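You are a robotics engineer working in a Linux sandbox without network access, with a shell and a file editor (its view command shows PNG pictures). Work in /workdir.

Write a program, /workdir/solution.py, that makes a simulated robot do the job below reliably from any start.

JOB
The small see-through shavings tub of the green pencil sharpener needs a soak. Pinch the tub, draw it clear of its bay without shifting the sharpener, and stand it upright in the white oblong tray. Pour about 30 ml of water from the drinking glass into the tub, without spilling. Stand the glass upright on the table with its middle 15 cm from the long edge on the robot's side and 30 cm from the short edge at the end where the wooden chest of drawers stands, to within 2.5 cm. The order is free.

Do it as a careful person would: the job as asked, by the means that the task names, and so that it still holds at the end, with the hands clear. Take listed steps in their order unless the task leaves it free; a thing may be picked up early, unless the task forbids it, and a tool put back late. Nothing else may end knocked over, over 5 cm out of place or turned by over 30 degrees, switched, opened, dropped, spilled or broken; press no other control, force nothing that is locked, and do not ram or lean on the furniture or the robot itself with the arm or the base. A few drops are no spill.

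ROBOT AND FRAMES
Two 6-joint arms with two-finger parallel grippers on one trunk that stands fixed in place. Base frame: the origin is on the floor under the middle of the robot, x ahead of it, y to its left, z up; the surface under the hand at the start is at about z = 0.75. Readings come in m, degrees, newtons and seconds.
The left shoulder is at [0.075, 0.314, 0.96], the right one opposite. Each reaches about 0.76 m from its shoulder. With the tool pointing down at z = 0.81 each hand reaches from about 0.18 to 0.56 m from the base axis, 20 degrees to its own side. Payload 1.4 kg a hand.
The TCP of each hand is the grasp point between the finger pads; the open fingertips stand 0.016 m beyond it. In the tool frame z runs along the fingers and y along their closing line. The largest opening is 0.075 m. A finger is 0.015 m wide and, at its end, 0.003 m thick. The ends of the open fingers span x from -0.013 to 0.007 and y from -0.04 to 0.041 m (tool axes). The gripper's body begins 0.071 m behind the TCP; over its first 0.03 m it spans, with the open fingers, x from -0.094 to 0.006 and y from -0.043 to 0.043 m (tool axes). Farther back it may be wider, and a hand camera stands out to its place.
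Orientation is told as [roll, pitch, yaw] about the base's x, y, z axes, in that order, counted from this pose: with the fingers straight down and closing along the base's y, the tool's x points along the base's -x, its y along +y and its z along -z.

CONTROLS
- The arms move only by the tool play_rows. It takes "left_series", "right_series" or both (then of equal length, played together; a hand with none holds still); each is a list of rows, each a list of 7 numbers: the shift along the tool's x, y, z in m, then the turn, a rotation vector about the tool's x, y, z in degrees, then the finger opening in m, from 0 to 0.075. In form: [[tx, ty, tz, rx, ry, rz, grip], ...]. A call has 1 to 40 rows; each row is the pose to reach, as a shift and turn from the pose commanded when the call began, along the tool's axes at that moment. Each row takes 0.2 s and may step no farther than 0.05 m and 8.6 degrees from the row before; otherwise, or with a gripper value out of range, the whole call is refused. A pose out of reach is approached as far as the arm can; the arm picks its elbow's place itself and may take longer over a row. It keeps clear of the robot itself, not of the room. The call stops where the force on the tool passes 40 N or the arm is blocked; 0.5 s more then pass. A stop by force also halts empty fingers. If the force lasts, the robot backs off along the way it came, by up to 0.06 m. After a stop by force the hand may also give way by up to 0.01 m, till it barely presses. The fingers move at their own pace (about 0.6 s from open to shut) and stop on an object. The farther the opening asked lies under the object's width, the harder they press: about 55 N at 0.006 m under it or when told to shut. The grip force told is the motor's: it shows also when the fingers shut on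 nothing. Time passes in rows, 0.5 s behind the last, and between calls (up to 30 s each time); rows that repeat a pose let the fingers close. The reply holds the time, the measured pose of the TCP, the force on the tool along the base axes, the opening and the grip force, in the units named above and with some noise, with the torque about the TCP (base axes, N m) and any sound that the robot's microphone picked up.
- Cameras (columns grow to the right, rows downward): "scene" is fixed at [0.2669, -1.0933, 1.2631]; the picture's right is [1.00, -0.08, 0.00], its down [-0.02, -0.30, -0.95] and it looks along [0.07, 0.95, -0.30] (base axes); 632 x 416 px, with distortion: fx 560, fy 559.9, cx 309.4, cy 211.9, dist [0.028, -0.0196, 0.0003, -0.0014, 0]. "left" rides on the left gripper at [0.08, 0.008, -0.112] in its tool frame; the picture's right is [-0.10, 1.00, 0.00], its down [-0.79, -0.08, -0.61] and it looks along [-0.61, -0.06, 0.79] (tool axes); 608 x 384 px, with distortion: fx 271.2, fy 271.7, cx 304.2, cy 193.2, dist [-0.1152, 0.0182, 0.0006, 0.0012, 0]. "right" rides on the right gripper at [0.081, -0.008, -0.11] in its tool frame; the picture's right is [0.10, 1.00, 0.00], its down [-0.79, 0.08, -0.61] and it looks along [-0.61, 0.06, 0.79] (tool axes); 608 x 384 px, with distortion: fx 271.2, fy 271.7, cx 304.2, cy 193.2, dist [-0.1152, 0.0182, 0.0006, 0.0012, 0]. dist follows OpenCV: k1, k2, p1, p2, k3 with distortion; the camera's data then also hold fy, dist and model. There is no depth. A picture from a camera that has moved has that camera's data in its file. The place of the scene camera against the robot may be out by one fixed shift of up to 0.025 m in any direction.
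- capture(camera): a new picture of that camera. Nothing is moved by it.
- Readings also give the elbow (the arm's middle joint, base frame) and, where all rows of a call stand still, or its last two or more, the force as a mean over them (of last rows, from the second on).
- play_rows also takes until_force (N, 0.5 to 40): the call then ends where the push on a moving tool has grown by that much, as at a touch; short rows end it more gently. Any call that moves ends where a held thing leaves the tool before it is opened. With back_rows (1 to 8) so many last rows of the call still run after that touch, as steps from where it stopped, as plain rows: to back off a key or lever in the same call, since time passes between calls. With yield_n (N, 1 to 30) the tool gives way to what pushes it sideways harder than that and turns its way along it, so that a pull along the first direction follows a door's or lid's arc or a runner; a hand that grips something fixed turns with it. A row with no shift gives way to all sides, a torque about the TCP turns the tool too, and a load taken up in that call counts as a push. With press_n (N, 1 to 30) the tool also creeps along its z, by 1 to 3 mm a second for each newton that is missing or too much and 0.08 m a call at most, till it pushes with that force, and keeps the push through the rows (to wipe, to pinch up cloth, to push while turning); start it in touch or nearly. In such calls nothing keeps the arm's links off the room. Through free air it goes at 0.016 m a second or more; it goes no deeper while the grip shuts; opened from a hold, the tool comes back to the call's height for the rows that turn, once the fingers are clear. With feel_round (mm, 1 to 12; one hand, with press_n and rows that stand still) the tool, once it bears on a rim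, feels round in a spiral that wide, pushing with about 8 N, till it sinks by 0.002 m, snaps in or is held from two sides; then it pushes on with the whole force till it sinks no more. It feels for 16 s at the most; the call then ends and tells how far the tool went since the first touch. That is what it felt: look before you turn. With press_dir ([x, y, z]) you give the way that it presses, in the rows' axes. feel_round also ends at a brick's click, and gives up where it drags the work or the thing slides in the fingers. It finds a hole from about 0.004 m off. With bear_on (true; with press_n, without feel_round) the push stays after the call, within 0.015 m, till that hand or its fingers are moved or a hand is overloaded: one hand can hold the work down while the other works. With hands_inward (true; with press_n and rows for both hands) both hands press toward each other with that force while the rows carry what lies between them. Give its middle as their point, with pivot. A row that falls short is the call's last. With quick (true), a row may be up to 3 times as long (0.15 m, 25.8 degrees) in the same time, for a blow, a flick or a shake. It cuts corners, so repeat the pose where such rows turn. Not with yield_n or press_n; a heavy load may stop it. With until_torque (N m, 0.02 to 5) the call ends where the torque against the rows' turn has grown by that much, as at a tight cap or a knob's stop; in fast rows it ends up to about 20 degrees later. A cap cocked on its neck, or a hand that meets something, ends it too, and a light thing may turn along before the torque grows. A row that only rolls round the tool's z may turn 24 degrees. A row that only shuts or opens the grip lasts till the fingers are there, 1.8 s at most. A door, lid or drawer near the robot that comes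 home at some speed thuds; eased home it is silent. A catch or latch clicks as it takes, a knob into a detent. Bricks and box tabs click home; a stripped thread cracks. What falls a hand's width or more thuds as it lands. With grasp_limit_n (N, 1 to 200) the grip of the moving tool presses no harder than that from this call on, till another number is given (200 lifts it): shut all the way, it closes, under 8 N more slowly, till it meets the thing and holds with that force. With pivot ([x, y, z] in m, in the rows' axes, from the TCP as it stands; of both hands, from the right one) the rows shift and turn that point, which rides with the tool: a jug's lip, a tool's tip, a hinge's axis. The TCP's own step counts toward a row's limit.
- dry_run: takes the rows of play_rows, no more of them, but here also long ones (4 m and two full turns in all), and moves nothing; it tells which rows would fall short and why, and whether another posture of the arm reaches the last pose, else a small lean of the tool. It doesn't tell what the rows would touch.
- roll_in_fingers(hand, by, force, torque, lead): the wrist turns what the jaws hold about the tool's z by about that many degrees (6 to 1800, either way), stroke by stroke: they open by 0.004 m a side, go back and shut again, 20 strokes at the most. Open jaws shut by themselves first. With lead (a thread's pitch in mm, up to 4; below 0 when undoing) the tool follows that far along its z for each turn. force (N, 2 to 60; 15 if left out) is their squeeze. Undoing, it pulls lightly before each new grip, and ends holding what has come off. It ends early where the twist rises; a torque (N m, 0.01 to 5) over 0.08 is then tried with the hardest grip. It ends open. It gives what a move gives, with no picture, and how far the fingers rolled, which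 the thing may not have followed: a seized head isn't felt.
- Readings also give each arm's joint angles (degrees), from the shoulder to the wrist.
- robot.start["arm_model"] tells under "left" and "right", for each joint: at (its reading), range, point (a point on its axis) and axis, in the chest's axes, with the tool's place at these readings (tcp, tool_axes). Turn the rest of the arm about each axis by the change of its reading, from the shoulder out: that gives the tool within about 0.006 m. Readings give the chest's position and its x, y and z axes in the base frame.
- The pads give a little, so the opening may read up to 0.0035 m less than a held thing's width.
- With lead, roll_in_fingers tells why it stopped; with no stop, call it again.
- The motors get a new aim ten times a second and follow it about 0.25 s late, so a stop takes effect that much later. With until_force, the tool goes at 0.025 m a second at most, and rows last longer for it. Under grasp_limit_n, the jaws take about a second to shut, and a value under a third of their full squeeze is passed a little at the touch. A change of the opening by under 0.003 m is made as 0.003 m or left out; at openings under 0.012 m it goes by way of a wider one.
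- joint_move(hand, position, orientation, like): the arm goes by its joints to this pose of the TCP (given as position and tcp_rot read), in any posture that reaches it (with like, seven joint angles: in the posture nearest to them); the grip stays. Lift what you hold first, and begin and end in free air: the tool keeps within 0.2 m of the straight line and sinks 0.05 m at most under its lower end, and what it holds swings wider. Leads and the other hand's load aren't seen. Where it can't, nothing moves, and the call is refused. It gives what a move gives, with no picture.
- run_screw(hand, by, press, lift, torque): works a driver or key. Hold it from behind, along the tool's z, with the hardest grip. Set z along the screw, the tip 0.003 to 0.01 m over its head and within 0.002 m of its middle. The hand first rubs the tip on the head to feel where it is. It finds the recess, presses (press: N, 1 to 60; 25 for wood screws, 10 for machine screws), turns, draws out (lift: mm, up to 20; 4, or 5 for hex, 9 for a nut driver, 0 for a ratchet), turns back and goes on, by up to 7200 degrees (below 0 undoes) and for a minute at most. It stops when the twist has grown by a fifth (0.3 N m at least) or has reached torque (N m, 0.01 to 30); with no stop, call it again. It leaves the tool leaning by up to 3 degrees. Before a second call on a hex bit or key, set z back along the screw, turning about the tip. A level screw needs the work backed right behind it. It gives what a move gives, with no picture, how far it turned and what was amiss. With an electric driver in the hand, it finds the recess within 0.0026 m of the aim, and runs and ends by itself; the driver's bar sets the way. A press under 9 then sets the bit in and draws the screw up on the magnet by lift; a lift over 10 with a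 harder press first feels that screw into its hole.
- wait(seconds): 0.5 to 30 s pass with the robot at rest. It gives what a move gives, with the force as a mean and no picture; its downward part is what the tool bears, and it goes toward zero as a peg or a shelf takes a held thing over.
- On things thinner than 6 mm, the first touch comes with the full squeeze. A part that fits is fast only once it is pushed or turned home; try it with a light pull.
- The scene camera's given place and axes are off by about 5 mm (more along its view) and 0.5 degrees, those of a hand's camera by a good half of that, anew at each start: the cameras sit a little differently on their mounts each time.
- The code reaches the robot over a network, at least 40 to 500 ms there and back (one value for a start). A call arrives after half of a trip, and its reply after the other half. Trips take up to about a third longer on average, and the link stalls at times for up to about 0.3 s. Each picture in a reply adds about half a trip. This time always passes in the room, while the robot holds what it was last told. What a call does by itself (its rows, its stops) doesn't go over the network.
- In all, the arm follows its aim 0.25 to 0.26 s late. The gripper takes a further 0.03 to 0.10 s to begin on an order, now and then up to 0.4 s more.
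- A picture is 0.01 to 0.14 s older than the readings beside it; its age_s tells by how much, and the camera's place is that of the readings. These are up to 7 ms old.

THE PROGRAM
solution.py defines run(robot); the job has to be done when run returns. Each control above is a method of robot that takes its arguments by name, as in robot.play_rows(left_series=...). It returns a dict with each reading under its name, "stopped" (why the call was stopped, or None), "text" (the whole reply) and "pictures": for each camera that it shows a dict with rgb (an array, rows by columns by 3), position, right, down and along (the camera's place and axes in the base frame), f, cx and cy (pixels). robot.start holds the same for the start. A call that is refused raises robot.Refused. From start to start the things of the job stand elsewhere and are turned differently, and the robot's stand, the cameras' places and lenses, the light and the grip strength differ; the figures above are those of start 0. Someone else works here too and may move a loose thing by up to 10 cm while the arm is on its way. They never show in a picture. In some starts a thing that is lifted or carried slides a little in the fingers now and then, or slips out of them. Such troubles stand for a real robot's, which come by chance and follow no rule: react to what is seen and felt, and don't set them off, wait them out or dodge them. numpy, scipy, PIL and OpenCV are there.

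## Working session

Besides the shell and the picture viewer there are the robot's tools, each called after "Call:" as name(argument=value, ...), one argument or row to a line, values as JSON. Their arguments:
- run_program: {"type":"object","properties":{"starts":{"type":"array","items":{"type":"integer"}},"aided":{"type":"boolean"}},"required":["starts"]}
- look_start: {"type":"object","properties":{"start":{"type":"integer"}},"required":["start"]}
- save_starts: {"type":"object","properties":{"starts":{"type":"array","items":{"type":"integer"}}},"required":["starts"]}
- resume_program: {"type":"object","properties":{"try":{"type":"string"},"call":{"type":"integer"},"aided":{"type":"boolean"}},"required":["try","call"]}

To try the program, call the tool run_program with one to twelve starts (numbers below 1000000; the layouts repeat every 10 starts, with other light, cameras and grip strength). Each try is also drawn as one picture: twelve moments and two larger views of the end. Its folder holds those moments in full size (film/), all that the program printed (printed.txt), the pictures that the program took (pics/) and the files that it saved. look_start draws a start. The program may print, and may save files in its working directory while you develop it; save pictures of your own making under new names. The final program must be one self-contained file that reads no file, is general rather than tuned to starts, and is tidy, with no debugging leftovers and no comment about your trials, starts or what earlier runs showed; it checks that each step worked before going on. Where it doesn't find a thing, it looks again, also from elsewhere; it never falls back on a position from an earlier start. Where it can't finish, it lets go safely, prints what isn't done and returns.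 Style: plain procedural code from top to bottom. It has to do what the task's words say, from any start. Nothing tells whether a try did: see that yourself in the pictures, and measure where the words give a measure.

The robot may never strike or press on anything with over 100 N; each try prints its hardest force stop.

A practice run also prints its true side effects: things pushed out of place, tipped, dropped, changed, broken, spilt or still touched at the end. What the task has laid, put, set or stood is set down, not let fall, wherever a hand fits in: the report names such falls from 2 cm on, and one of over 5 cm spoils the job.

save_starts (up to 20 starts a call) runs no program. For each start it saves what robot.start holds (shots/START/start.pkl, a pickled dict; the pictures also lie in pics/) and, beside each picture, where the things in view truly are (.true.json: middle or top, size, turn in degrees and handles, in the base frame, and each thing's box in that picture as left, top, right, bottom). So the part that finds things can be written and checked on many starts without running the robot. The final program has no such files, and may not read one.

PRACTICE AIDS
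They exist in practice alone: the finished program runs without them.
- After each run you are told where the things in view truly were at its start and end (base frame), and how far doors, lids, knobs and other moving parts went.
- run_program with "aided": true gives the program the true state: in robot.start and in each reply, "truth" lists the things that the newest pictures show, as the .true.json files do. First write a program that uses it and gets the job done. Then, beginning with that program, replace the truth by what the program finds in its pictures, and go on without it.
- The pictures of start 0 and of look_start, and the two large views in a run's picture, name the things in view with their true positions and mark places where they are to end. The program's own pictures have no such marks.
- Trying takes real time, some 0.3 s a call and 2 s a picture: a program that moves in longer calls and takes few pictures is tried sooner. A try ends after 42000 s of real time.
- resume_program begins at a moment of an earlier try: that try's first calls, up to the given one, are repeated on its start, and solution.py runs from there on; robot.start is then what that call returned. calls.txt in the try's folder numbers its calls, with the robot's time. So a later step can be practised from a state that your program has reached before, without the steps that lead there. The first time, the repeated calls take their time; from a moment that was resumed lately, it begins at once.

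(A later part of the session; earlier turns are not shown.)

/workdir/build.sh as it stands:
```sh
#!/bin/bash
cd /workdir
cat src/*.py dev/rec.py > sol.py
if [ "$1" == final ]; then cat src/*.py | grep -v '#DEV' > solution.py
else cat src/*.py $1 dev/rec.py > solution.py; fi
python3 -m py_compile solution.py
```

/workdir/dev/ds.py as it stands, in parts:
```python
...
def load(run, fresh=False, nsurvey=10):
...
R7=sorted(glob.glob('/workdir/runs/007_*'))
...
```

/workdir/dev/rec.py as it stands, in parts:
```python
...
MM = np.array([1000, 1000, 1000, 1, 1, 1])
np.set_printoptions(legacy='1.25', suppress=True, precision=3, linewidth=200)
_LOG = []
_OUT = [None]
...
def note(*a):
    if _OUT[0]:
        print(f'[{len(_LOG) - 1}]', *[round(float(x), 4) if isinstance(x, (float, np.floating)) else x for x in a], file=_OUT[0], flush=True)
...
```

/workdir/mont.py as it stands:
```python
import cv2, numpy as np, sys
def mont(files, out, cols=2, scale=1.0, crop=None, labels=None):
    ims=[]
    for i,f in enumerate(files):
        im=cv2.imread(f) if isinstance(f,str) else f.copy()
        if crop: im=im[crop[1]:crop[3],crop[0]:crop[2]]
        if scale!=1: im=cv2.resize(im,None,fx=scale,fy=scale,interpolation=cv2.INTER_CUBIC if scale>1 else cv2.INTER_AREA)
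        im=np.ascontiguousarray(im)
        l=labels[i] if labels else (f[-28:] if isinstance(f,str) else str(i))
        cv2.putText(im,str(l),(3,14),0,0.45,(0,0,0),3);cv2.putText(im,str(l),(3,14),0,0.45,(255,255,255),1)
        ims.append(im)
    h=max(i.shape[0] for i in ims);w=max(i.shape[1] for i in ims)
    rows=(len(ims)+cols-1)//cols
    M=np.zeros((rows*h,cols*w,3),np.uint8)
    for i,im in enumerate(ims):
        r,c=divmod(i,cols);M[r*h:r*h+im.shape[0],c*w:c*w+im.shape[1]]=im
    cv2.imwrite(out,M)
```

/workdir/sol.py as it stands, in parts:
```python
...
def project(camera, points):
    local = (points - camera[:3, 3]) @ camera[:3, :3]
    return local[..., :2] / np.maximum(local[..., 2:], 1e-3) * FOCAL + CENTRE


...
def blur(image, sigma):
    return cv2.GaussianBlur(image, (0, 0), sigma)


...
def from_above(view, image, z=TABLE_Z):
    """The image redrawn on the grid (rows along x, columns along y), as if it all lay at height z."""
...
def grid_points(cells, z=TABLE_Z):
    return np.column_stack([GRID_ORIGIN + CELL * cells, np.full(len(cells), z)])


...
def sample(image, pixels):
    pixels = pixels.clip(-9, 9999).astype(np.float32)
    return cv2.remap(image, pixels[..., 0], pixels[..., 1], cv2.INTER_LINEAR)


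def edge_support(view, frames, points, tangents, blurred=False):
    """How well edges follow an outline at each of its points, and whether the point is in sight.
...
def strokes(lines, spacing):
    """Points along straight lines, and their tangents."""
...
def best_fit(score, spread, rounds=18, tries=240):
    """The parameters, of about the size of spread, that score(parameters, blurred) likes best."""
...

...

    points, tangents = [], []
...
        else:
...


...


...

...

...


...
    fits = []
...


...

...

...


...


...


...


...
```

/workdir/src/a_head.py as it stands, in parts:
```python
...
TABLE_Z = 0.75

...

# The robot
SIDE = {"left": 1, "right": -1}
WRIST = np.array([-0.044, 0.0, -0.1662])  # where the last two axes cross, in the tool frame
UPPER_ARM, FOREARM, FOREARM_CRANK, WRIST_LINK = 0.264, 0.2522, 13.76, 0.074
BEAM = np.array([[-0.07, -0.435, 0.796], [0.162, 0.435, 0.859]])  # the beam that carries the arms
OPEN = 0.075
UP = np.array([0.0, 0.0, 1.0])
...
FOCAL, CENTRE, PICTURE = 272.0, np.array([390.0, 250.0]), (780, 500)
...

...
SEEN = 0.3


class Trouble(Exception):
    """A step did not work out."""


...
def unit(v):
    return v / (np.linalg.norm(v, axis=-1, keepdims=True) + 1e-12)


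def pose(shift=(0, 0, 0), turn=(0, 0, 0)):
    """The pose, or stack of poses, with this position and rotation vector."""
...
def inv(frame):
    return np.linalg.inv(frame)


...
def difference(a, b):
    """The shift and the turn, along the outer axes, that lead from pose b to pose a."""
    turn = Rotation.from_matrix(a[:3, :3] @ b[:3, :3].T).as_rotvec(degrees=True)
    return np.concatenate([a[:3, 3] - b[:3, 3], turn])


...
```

View /workdir/v/a.png

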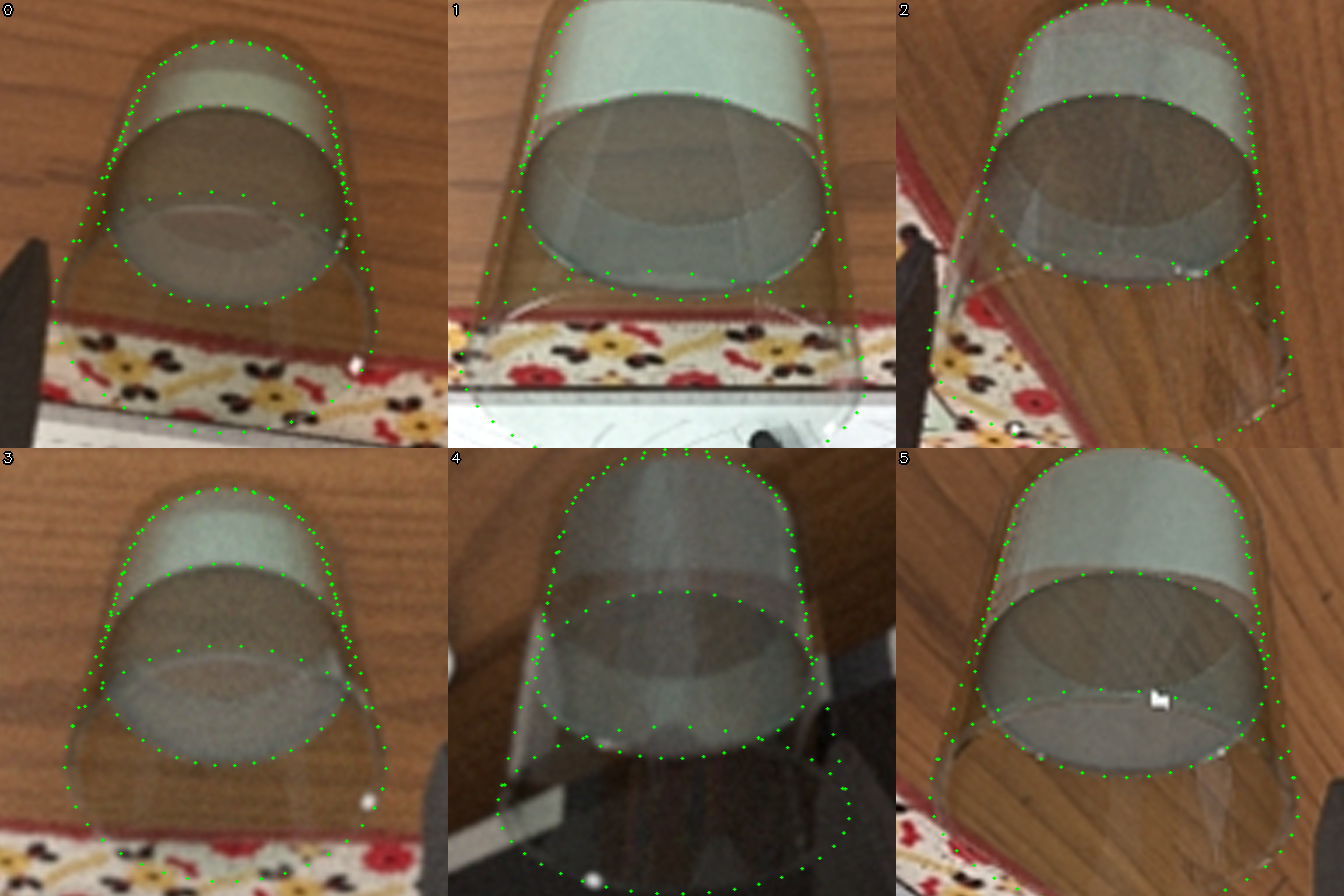

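```bash
cd /workdir
cat > src/d_things.py <<'E'

# ---------------------------------------------------------------- the things and how they are found

def rectangle(half_x, half_y, z, corner):
    return [line for s in (-1, 1) for line in (((corner - half_x, s * half_y, z), (half_x - corner, s * half_y, z)),
                                               ((s * half_x, corner - half_y, z), (s * half_x, half_y - corner, z)))]


def tub_lines():
    x, y, top = TUB_SIZE
    uprights = [((a, b, 0.002), (a, b, top)) for a in (0.001 - x, x - 0.001) for b in (0.001 - y, y - 0.001)]
    return rectangle(x, y, top, 0.004) + rectangle(x, y, 0.0005, 0.004) + uprights


FIXED_OUTLINES = {"tub": strokes(tub_lines(), 0.011), "tray": strokes(rectangle(*TRAY_SIZE, 0.018), 0.013)}


def glass_outline(view, frames, levels):
    """The water's surface, floor and sides and the glass's sides and rim, as this view sees them."""
    eye, up = (inv(frames) @ view["camera"][:, 3]).T[..., None], frames[:, 2].T[..., None]
    facing = np.arctan2(eye[1], eye[0])
    ring = facing + np.radians(np.arange(5, 360, 10))
    grazing = np.arccos(np.clip((GLASS_RADIUS + GLASS_TAPER * eye[2]) / np.hypot(eye[0], eye[1]), -1, 1))
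    flanks, part = facing + grazing * np.repeat([-1, 1], 8), np.tile(np.linspace(0.06, 0.94, 8), 2)

    def surface(angle):
        rise = up[0] * np.cos(angle) + up[1] * np.sin(angle)
        z = (up[2] * levels[:, None] - GLASS_RADIUS * rise) / (up[2] + GLASS_TAPER * rise)
        return z.clip(GLASS_FLOOR, GLASS_HEIGHT)

    points, tangents = [], []
    for angle, z, wall, runs in ((ring, surface(ring), 0, "level"),
                                 (facing + np.radians(np.arange(-68, 69, 8)), GLASS_FLOOR, 0, "round"),
                                 (flanks, GLASS_FLOOR + part * (surface(flanks) - GLASS_FLOOR), 0, "up"),
                                 (flanks, GLASS_HEIGHT * (0.6 + 0.4 * part), GLASS_WALL, "up"),
                                 (ring[:, ::2], GLASS_HEIGHT, GLASS_WALL, "round")):
        c, s, one = np.cos(angle), np.sin(angle), np.ones_like(angle)
        radius = GLASS_RADIUS + GLASS_TAPER * z + wall
        points.append(np.dstack([radius * c, radius * s, z * one]))
        if runs == "up":
            tangents.append(np.dstack([GLASS_TAPER * c, GLASS_TAPER * s, one]))
        else:
            axis = frames[:, None, 2, :3] if runs == "level" else UP
            tangents.append(unit(np.cross(axis, np.dstack([c, s, -GLASS_TAPER * one]))))
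    return np.hstack(points), np.hstack(tangents)


def likeness(views, name, frames, levels, blurred):
    """How well the views show the thing at each of these poses: about 0 for not at all, 0.6 for plainly."""
    support, seen = np.zeros(len(frames)), np.zeros(len(frames))
    for view in views:
        near = np.all(np.abs(project(view["camera"], frames[:, :3, 3]) - CENTRE) < 1.3 * CENTRE, axis=1)
        if near.any():
            outline = FIXED_OUTLINES.get(name) or glass_outline(view, frames[near], levels[near])
            edges, visible = edge_support(view, frames[near], *outline, blurred)
            support[near] += edges.mean(1)
            seen[near] += visible.mean(1)
    return support / (seen + 0.1 * len(views))


def refit(views, name, frame, level, spread, pivot=np.eye(4), **effort):
    """Fits a thing near a guess of its pose and water level. It may shift and turn about the pivot."""
    def placed(change):
        return frame @ pivot @ pose(change[..., :3], change[..., 3:6]) @ inv(pivot), level + change[..., 6]

    def score(changes, blurred):
        return likeness(views, name, *placed(changes), blurred)

    change = best_fit(score, np.array(spread), **effort)
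    return dict(zip(("pose", "level"), placed(change)), score=score(change[None], False)[0])


def find(views, name, low, high, z=TABLE_Z):
    """Searches a rectangle of the table for a thing that stands upright. None if it is not seen."""
    yaws, levels = {"tub": (np.arange(0, 180, 12), [0]), "tray": (np.arange(0, 180, 6), [0]),
                    "glass": ([0], np.arange(0.022, 0.065, 0.008))}[name]
    places = np.mgrid[low[0]:high[0]:0.006, low[1]:high[1]:0.006, z:z + 0.5].reshape(3, -1).T
    kinds = [(yaw, level) for yaw in yaws for level in levels]
    scores = np.array([likeness(views, name, pose(places, yaw * UP), np.full(len(places), level), True)
                       for yaw, level in kinds])
    fits = []
    for _ in range(8):
        kind, place = np.unravel_index(scores.argmax(), scores.shape)
        yaw, level = kinds[kind]
        fits.append(refit(views, name, pose(places[place], yaw * UP), level, STANDING_SPREAD, rounds=12, tries=120))
        scores[:, np.linalg.norm(places - places[place], axis=1) < 0.015] = -1
    best = max(fits, key=lambda fit: fit["score"])
    note("find", name, [(round(f["score"], 2), int(1000 * np.linalg.norm(difference(f["pose"], best["pose"])[:2]))) for f in fits], best["pose"][:3, 3], best["level"])  #DEV
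    return best if best["score"] > SEEN else None


def table_edge(views, outward, offsets, stretch):
    """The line at which the reddish wood ends, on the side that faces the given heading: its normal and offset."""
    line = strokes([((0, stretch[0], 0), (0, stretch[1], 0))], 0.012)
    redness = [blur(view["colour"][..., 0] - view["colour"][..., 2], 1) for view in views]

    def score(guesses, blurred):
        frames = pose(turn=guesses[:, 1:] * UP) @ pose(guesses[:, :1] * (1, 0, 0) + TABLE_Z * UP)
        sides = [(line[0] + (x, 0, 0)) @ frames[:, :3, :3].transpose(0, 2, 1) + frames[:, None, :3, 3] for x in (-0.005, 0.005)]
        total, seen = 0, 0.5
        for view, red in zip(views, redness):
            edges, visible = edge_support(view, frames, *line, blurred)
            inside, outside = (sample(red, project(view["camera"], points)) for points in sides)
            total = total + (0.4 * edges + visible * np.clip(1.5 * (inside - outside), -0.6, 0.6)).mean(1)
            seen = seen + visible.mean(1)
        return total / seen

    guesses = np.mgrid[offsets[0]:offsets[1]:0.003, outward - 8:outward + 8:0.5].reshape(2, -1).T
    rough = guesses[score(guesses, True).argmax()]
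    best = rough + best_fit(lambda changes, blurred: score(rough + changes, blurred), [0.002, 0.3], rounds=8, tries=60)
    note("edge", best, score(best[None], False), score(guesses[abs(guesses[:, 0] - best[0]) > 0.03], True).max())  #DEV
    if score(best[None], False)[0] < 0.3:
        raise Trouble("an edge of the table is not to be seen")
    return pose(turn=best[1] * UP)[:2, 0], best[0]


def find_beam(views):
    """The beam's box. The frame of the pictures may lie a centimetre off the robot's own."""
    (_, right, bottom), (front, left, top) = BEAM
    outline = strokes([((front, right, z), (front, left, z)) for z in (bottom, top)], 0.02)
    shifts = np.arange(-0.03, 0.03, 0.001)[:, None] * (1, 0, 0)
    return BEAM + shifts[sum(edge_support(view, pose(shifts), *outline)[0].sum(1) for view in views).argmax()]


def find_sharpener(views):
    """The middle of the largest patch that looks green from every side, at the height of the sharpener's lid."""
    green, seen = 0, 0
    for view in views:
        colour = blur(view["colour"], 1.5)
        is_green = (colour[..., 1] - colour[..., 0] > 0.05) & (colour[..., 1] - colour[..., [0, 2]].mean(2) > 0.12)
        green = green + from_above(view, view["clear"] * np.float32(is_green), TABLE_Z + 0.085)
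        seen = seen + from_above(view, np.float32(view["clear"]), TABLE_Z + 0.085)
    patches, _ = cv2.findContours(np.uint8(green > 0.6 * seen + 0.5), cv2.RETR_EXTERNAL, cv2.CHAIN_APPROX_SIMPLE)
    if not patches:
        raise Trouble("the sharpener is not to be seen")
    (column, row), size, angle = cv2.minAreaRect(max(patches, key=cv2.contourArea))
    note("sharpener", size, angle)  #DEV
    return {"pose": pose(grid_points(np.array([[row, column]]))[0], -angle * UP)}


def water_volume(level, tilt=0.0):
    """What the glass holds at this tilt when the surface crosses its axis at this level."""
    z, step = np.linspace(GLASS_FLOOR, GLASS_HEIGHT, 400, endpoint=False, retstep=True)
    radius = GLASS_RADIUS + GLASS_TAPER * (z + step / 2)
    dry = np.clip((z + step / 2 - level) / (radius * np.tan(np.radians(max(tilt, 1.0)))), -1, 1)
    return 1e6 * step * np.sum(radius ** 2 * (np.arccos(dry) - dry * np.sqrt(1 - dry ** 2)))

E
python3 - <<'E'
s=open('/workdir/src/a_head.py').read()
s=s.replace('''# The robot
''','''# The things. Their frames lie in the middle of their undersides; sizes are half length, half width and height
TUB_SIZE = np.array([0.038, 0.0316, 0.0396])
TRAY_SIZE, TRAY_FLOOR = np.array([0.101, 0.071, 0.015]), np.array([0.086, 0.056, 0.004])
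SHARPENER_SIZE = np.array([0.055, 0.055, 0.135])
GLASS_HEIGHT, GLASS_FLOOR, GLASS_WALL = 0.085, 0.0043, 0.0023
GLASS_RADIUS, GLASS_TAPER = 0.0295, 0.065  # the inner radius at height z is GLASS_RADIUS + GLASS_TAPER * z

# The robot
''').replace("[[-0.07, -0.43, 0.80], [0.165, 0.43, 0.865]]","[[-0.07, -0.435, 0.796], [0.162, 0.435, 0.859]]")
s=s.replace('''

class Trouble''','''
# Fitting: how far a standing thing may be from a guess (shift, turn, water level), and the score that counts as seen
STANDING_SPREAD = (0.003, 0.003, 0.0001, 0.05, 0.05, 3.0, 0.004)
SEEN = 0.3


class Trouble''')
open('/workdir/src/a_head.py','w').write(s)
s=open('/workdir/dev/rec.py').read().replace("np.set_printoptions(","np.set_printoptions(legacy='1.25', ");open('/workdir/dev/rec.py','w').write(s)
E
./build.sh; cat > dev/t5.py <<'E'
from ds import *
import sol,time
sol._OUT[0]=sys.stdout
for run in R7:
    w,V=load(run); T=V[0]['truth']|V[9]['truth']; S=V[:10]; t0=time.time(); e=T['front table edge']['top']
    print(run[-8:],'beam',(find_beam(S)-BEAM)[0,0].round(3),'true edges',e[0]-.12,e[1]+.76,'sharp',find_sharpener(S)['pose'][:2,3]-[e[0]+.22,e[1]+.55])
    try:
        n,o=table_edge(S,180,(-.42,-.08),(-.35,.6)); table_edge(S,90,(.25,.65),(o-.33,o-.02))
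    except Trouble as x: print(x); o=-e[0]+.12
    for name,tn in (('tray','palette tray'),('tub','shavings tub'),('glass','brush water glass')):
        f=find(S,name,(-o+.02,-.55),(-o+.36,e[1]+.76))
        if f and np.abs(f['pose'][:2,3]-T[tn]['centre'][:2]).max()>.022: print('   WRONG',T[tn])
    t1=time.time()-t0
    for name,tn,k in (('tub','shavings tub',11),('glass','brush water glass',14)):
        c=np.array(T[tn]['centre'][:2]); find([V[k]],name,c-.13,c+.13)
    print(round(t1,1),round(time.time()-t0-t1,1))
E
python3 dev/t5.py | sed 's/^\[-1\]//; s/), (/ | /g'
```

```text
 sharpener (161.2239227294922, 92.60964965820312) 88.8767
7_start0 beam 0.011 true edges 0.28 0.46 sharp [-0.011  0.006]
 edge [ -0.285 179.863] [0.506] 0.1502
 edge [ 0.461 90.615] [0.416] 0.2563
 find tray [(0.57, 0 | 0.51, 16 | 0.3, 274 | 0.3, 606 | 0.28, 590 | 0.28, 267 | 0.29, 593 | 0.57, 0)] [0.376 0.011 0.75 ] -0.0001
 find tub [(0.35, 0 | 0.22, 15 | 0.16, 146 | 0.15, 556 | 0.16, 172 | 0.14, 537 | 0.15, 174 | 0.14, 123)] [0.472 0.269 0.75 ] 0.0
 find glass [(0.36, 0 | 0.15, 545 | 0.16, 547 | 0.24, 9 | 0.16, 533 | 0.15, 569 | 0.17, 16 | 0.15, 628)] [ 0.465 -0.279  0.75 ] 0.0407
 find tub [(0.5, 0 | 0.37, 68 | 0.32, 81 | 0.32, 147 | 0.27, 120 | 0.28, 124 | 0.3, 22 | 0.26, 111)] [0.473 0.27  0.75 ] -0.0
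 find glass [(0.59, 0 | 0.59, 0 | 0.22, 37 | 0.21, 153 | 0.58, 0 | 0.19, 113 | 0.14, 72 | 0.17, 133)] [ 0.466 -0.279  0.75 ] 0.0411
25.0 0.7
 sharpener (173.14666748046875, 94.33064270019531) 15.8872
7_start1 beam -0.009 true edges 0.33 0.41000000000000003 sharp [-0.068 -0.02 ]
 edge [ -0.316 179.723] [0.625] 0.1406
 edge [ 0.406 90.089] [0.672] 0.3333
 find tray [(0.86, 0 | 0.59, 14 | 0.86, 0 | 0.46, 32 | 0.48, 33 | 0.4, 52 | 0.23, 264 | 0.3, 223)] [ 0.442 -0.114  0.75 ] 0.0002
 find tub [(0.54, 0 | 0.2, 642 | 0.2, 165 | 0.2, 157 | 0.17, 691 | 0.21, 69 | 0.18, 620 | 0.17, 679)] [0.5   0.263 0.75 ] 0.0002
 find glass [(0.49, 0 | 0.18, 600 | 0.49, 0 | 0.49, 0 | 0.2, 604 | 0.14, 623 | 0.17, 286 | 0.17, 336)] [ 0.481 -0.368  0.75 ] 0.0418
 find tub [(0.63, 0 | 0.45, 138 | 0.45, 139 | 0.26, 101 | 0.27, 152 | 0.21, 165 | 0.18, 112 | 0.21, 148)] [0.5   0.263 0.75 ] -0.0006
 find glass [(0.59, 0 | 0.22, 32 | 0.22, 34 | 0.19, 136 | 0.17, 24 | 0.19, 125 | 0.19, 138 | 0.18, 133)] [ 0.481 -0.368  0.75 ] 0.0414
22.5 0.6
 sharpener (133.0, 99.0) 90.0
_start15 beam 0.013 true edges 0.18 0.51 sharp [ 0.004 -0.002]
 edge [ -0.188 179.842] [0.635] 0.1427
 edge [ 0.515 89.391] [0.681] 0.3532
 find tray [(0.83, 0 | 0.56, 25 | 0.57, 14 | 0.47, 35 | 0.43, 55 | 0.41, 142 | 0.31, 640 | 0.33, 618)] [0.288 0.077 0.75 ] -0.0003
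 find tub [(0.53, 0 | 0.21, 114 | 0.22, 74 | 0.22, 75 | 0.21, 16 | 0.16, 570 | 0.2, 63 | 0.23, 14)] [0.41  0.326 0.75 ] 0.0002
 find glass [(0.51, 0 | 0.14, 540 | 0.17, 541 | 0.15, 576 | 0.18, 533 | 0.51, 0 | 0.14, 540 | 0.15, 524)] [ 0.386 -0.234  0.75 ] 0.0388
 find tub [(0.58, 0 | 0.28, 103 | 0.32, 120 | 0.27, 146 | 0.25, 76 | 0.3, 76 | 0.22, 90 | 0.21, 119)] [0.409 0.327 0.75 ] 0.0002
 find glass [(0.69, 0 | 0.31, 30 | 0.69, 0 | 0.18, 125 | 0.18, 113 | 0.17, 149 | 0.18, 113 | 0.14, 34)] [ 0.386 -0.234  0.75 ] 0.0379
20.4 0.6
 sharpener (98.59142303466797, 159.04605102539062) 1.023
_start16 beam 0.003 true edges 0.28 0.36 sharp [-0.014  0.007]
 edge [ -0.28  180.845] [0.679] 0.1535
 edge [ 0.364 90.383] [0.622] 0.303
 find tray [(0.87, 0 | 0.56, 13 | 0.87, 0 | 0.87, 0 | 0.5, 30 | 0.39, 40 | 0.31, 202 | 0.43, 42)] [ 0.412 -0.12   0.75 ] 0.0
 find tub [(0.51, 0 | 0.24, 62 | 0.16, 144 | 0.15, 542 | 0.15, 501 | 0.14, 158 | 0.16, 565 | 0.19, 74)] [0.484 0.243 0.75 ] -0.0
 find glass [(0.47, 0 | 0.2, 510 | 0.47, 0 | 0.15, 537 | 0.47, 0 | 0.19, 471 | 0.16, 262 | 0.17, 506)] [ 0.439 -0.306  0.75 ] 0.0455
 find tub [(0.65, 0 | 0.4, 126 | 0.34, 143 | 0.27, 140 | 0.25, 101 | 0.27, 90 | 0.26, 22 | 0.25, 87)] [0.485 0.242 0.75 ] -0.0003
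 find glass [(0.57, 0 | 0.23, 37 | 0.57, 0 | 0.17, 121 | 0.19, 122 | 0.57, 0 | 0.21, 37 | 0.16, 99)] [ 0.439 -0.306  0.75 ] 0.0457
18.8 0.6
 sharpener (117.0, 97.0) 90.0
7_start2 beam 0.001 true edges 0.13 0.51 sharp [0.001 0.002]
 edge [ -0.128 179.549] [0.63] 0.2324
 edge [ 0.516 89.237] [0.669] 0.3048
 find tray [(0.82, 0 | 0.56, 16 | 0.82, 0 | 0.45, 28 | 0.47, 34 | 0.82, 0 | 0.38, 33 | 0.44, 42)] [0.281 0.029 0.75 ] 0.0002
 find tub [(0.48, 0 | 0.48, 0 | 0.17, 114 | 0.14, 691 | 0.15, 69 | 0.2, 643 | 0.19, 673 | 0.13, 437)] [0.348 0.278 0.75 ] 0.0003
 find glass [(0.44, 0 | 0.16, 444 | 0.14, 491 | 0.19, 268 | 0.14, 530 | 0.13, 437 | 0.14, 501 | 0.13, 427)] [ 0.198 -0.136  0.75 ] 0.0493
 find tub [(0.55, 0 | 0.36, 69 | 0.43, 144 | 0.38, 62 | 0.3, 74 | 0.28, 173 | 0.32, 130 | 0.3, 189)] [0.312 0.342 0.75 ] -0.0002
 find glass [(0.54, 0 | 0.26, 156 | 0.2, 128 | 0.22, 41 | 0.54, 0 | 0.17, 62 | 0.2, 97 | 0.18, 124)] [ 0.198 -0.136  0.75 ] 0.0483
20.5 0.6
 sharpener (125.54984283447266, 109.2034683227539) 86.3861
7_start4 beam -0.002 true edges 0.33 0.41000000000000003 sharp [-0.053 -0.011]
 edge [ -0.323 179.616] [0.541] 0.149
 edge [ 0.412 89.424] [0.683] 0.3559
 find tray [(0.86, 0 | 0.55, 19 | 0.41, 17 | 0.5, 14 | 0.44, 43 | 0.42, 42 | 0.29, 231 | 0.86, 0)] [ 0.414 -0.073  0.75 ] -0.0002
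 find tub [(0.47, 0 | 0.2, 148 | 0.17, 663 | 0.19, 69 | 0.18, 619 | 0.16, 141 | 0.17, 636 | 0.15, 601)] [0.523 0.256 0.75 ] 0.0004
 find glass [(0.51, 0 | 0.51, 0 | 0.17, 588 | 0.17, 605 | 0.16, 563 | 0.51, 0 | 0.16, 580 | 0.17, 360)] [ 0.467 -0.349  0.75 ] 0.0494
 find tub [(0.53, 0 | 0.42, 144 | 0.37, 118 | 0.28, 79 | 0.23, 60 | 0.27, 153 | 0.21, 68 | 0.18, 91)] [0.525 0.256 0.75 ] 0.0002
 find glass [(0.57, 0 | 0.57, 0 | 0.23, 37 | 0.18, 37 | 0.57, 0 | 0.18, 132 | 0.18, 124 | 0.2, 125)] [ 0.468 -0.349  0.75 ] 0.0501
20.8 0.6
 sharpener (144.11260986328125, 96.56059265136719) 88.3634
7_start7 beam -0.005 true edges 0.22999999999999998 0.46 sharp [-0.025  0.007]
 edge [ -0.219 180.644] [0.661] 0.1104
 edge [ 0.451 91.578] [0.618] 0.3178
 find tray [(0.88, 0 | 0.87, 0 | 0.54, 17 | 0.44, 38 | 0.46, 33 | 0.32, 559 | 0.88, 0 | 0.32, 253)] [ 0.324 -0.025  0.75 ] 0.0009
 find tub [(0.44, 0 | 0.17, 154 | 0.23, 9 | 0.17, 75 | 0.16, 687 | 0.12, 141 | 0.43, 0 | 0.16, 62)] [0.512 0.398 0.75 ] -0.0001
 find glass [(0.46, 0 | 0.46, 0 | 0.15, 671 | 0.16, 578 | 0.13, 548 | 0.13, 611 | 0.12, 656 | 0.12, 539)] [ 0.272 -0.241  0.75 ] 0.0409
 find tub [(0.61, 0 | 0.49, 182 | 0.36, 140 | 0.39, 162 | 0.34, 129 | 0.25, 104 | 0.33, 146 | 0.29, 113)] [0.513 0.398 0.75 ] -0.0003
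 find glass [(0.65, 0 | 0.65, 0 | 0.24, 11 | 0.21, 81 | 0.19, 42 | 0.25, 88 | 0.17, 67 | 0.19, 68)] [ 0.271 -0.24   0.75 ] 0.0402
20.7 0.6
 sharpener (92.0, 100.0) 0.0
7_start9 beam -0.011 true edges 0.13 0.41000000000000003 sharp [-0.012  0.001]
 edge [ -0.114 179.854] [0.574] 0.2266
 edge [ 0.413 89.501] [0.714] 0.2605
 find tray [(0.64, 0 | 0.48, 26 | 0.41, 48 | 0.46, 42 | 0.46, 11 | 0.37, 74 | 0.28, 74 | 0.27, 281)] [ 0.195 -0.161  0.75 ] -0.0003
 find tub [(0.55, 0 | 0.55, 0 | 0.25, 62 | 0.2, 76 | 0.17, 117 | 0.55, 0 | 0.19, 384 | 0.15, 474)] [0.355 0.134 0.75 ] 0.0001
 find glass [(0.45, 0 | 0.17, 458 | 0.15, 453 | 0.13, 556 | 0.34, 0 | 0.12, 341 | 0.11, 525 | 0.16, 201)] [ 0.283 -0.316  0.75 ] 0.0405
 find tub [(0.64, 0 | 0.31, 139 | 0.33, 162 | 0.26, 81 | 0.28, 96 | 0.31, 70 | 0.36, 133 | 0.26, 118)] [0.355 0.133 0.75 ] -0.0001
 find glass [(0.64, 0 | 0.29, 32 | 0.3, 118 | 0.23, 164 | 0.24, 119 | 0.5, 0 | 0.25, 142 | 0.16, 127)] [ 0.284 -0.316  0.75 ] 0.0394
19.3 0.6
```

```bash
cd /workdir && ls && cat build.sh && wc -l src/*.py dev/*.py
```

```text
__pycache__
base.py
build.sh
dev
em.py
loc.py
mont.py
p1.py
p2.py
p3.py
p4.py
p5.py
pics
runs
shots
sol.py
solution.py
src
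start0
tab.py
v
vis.py
#!/bin/bash
cd /workdir
cat src/*.py dev/rec.py > sol.py
if [ "$1" == final ]; then cat src/*.py | grep -v '#DEV' > solution.py
else cat src/*.py $1 dev/rec.py > solution.py; fi
python3 -m py_compile solution.py
  198 src/a_head.py
  205 src/b_locate.py
   71 src/c_fit.py
  147 src/d_things.py
   33 src/e_job.py
   31 dev/ds.py
   15 dev/p6.py
   41 dev/rec.py
   13 dev/t1.py
   28 dev/t2.py
   24 dev/t3.py
   29 dev/t4.py
   16 dev/t5.py
  851 total
```

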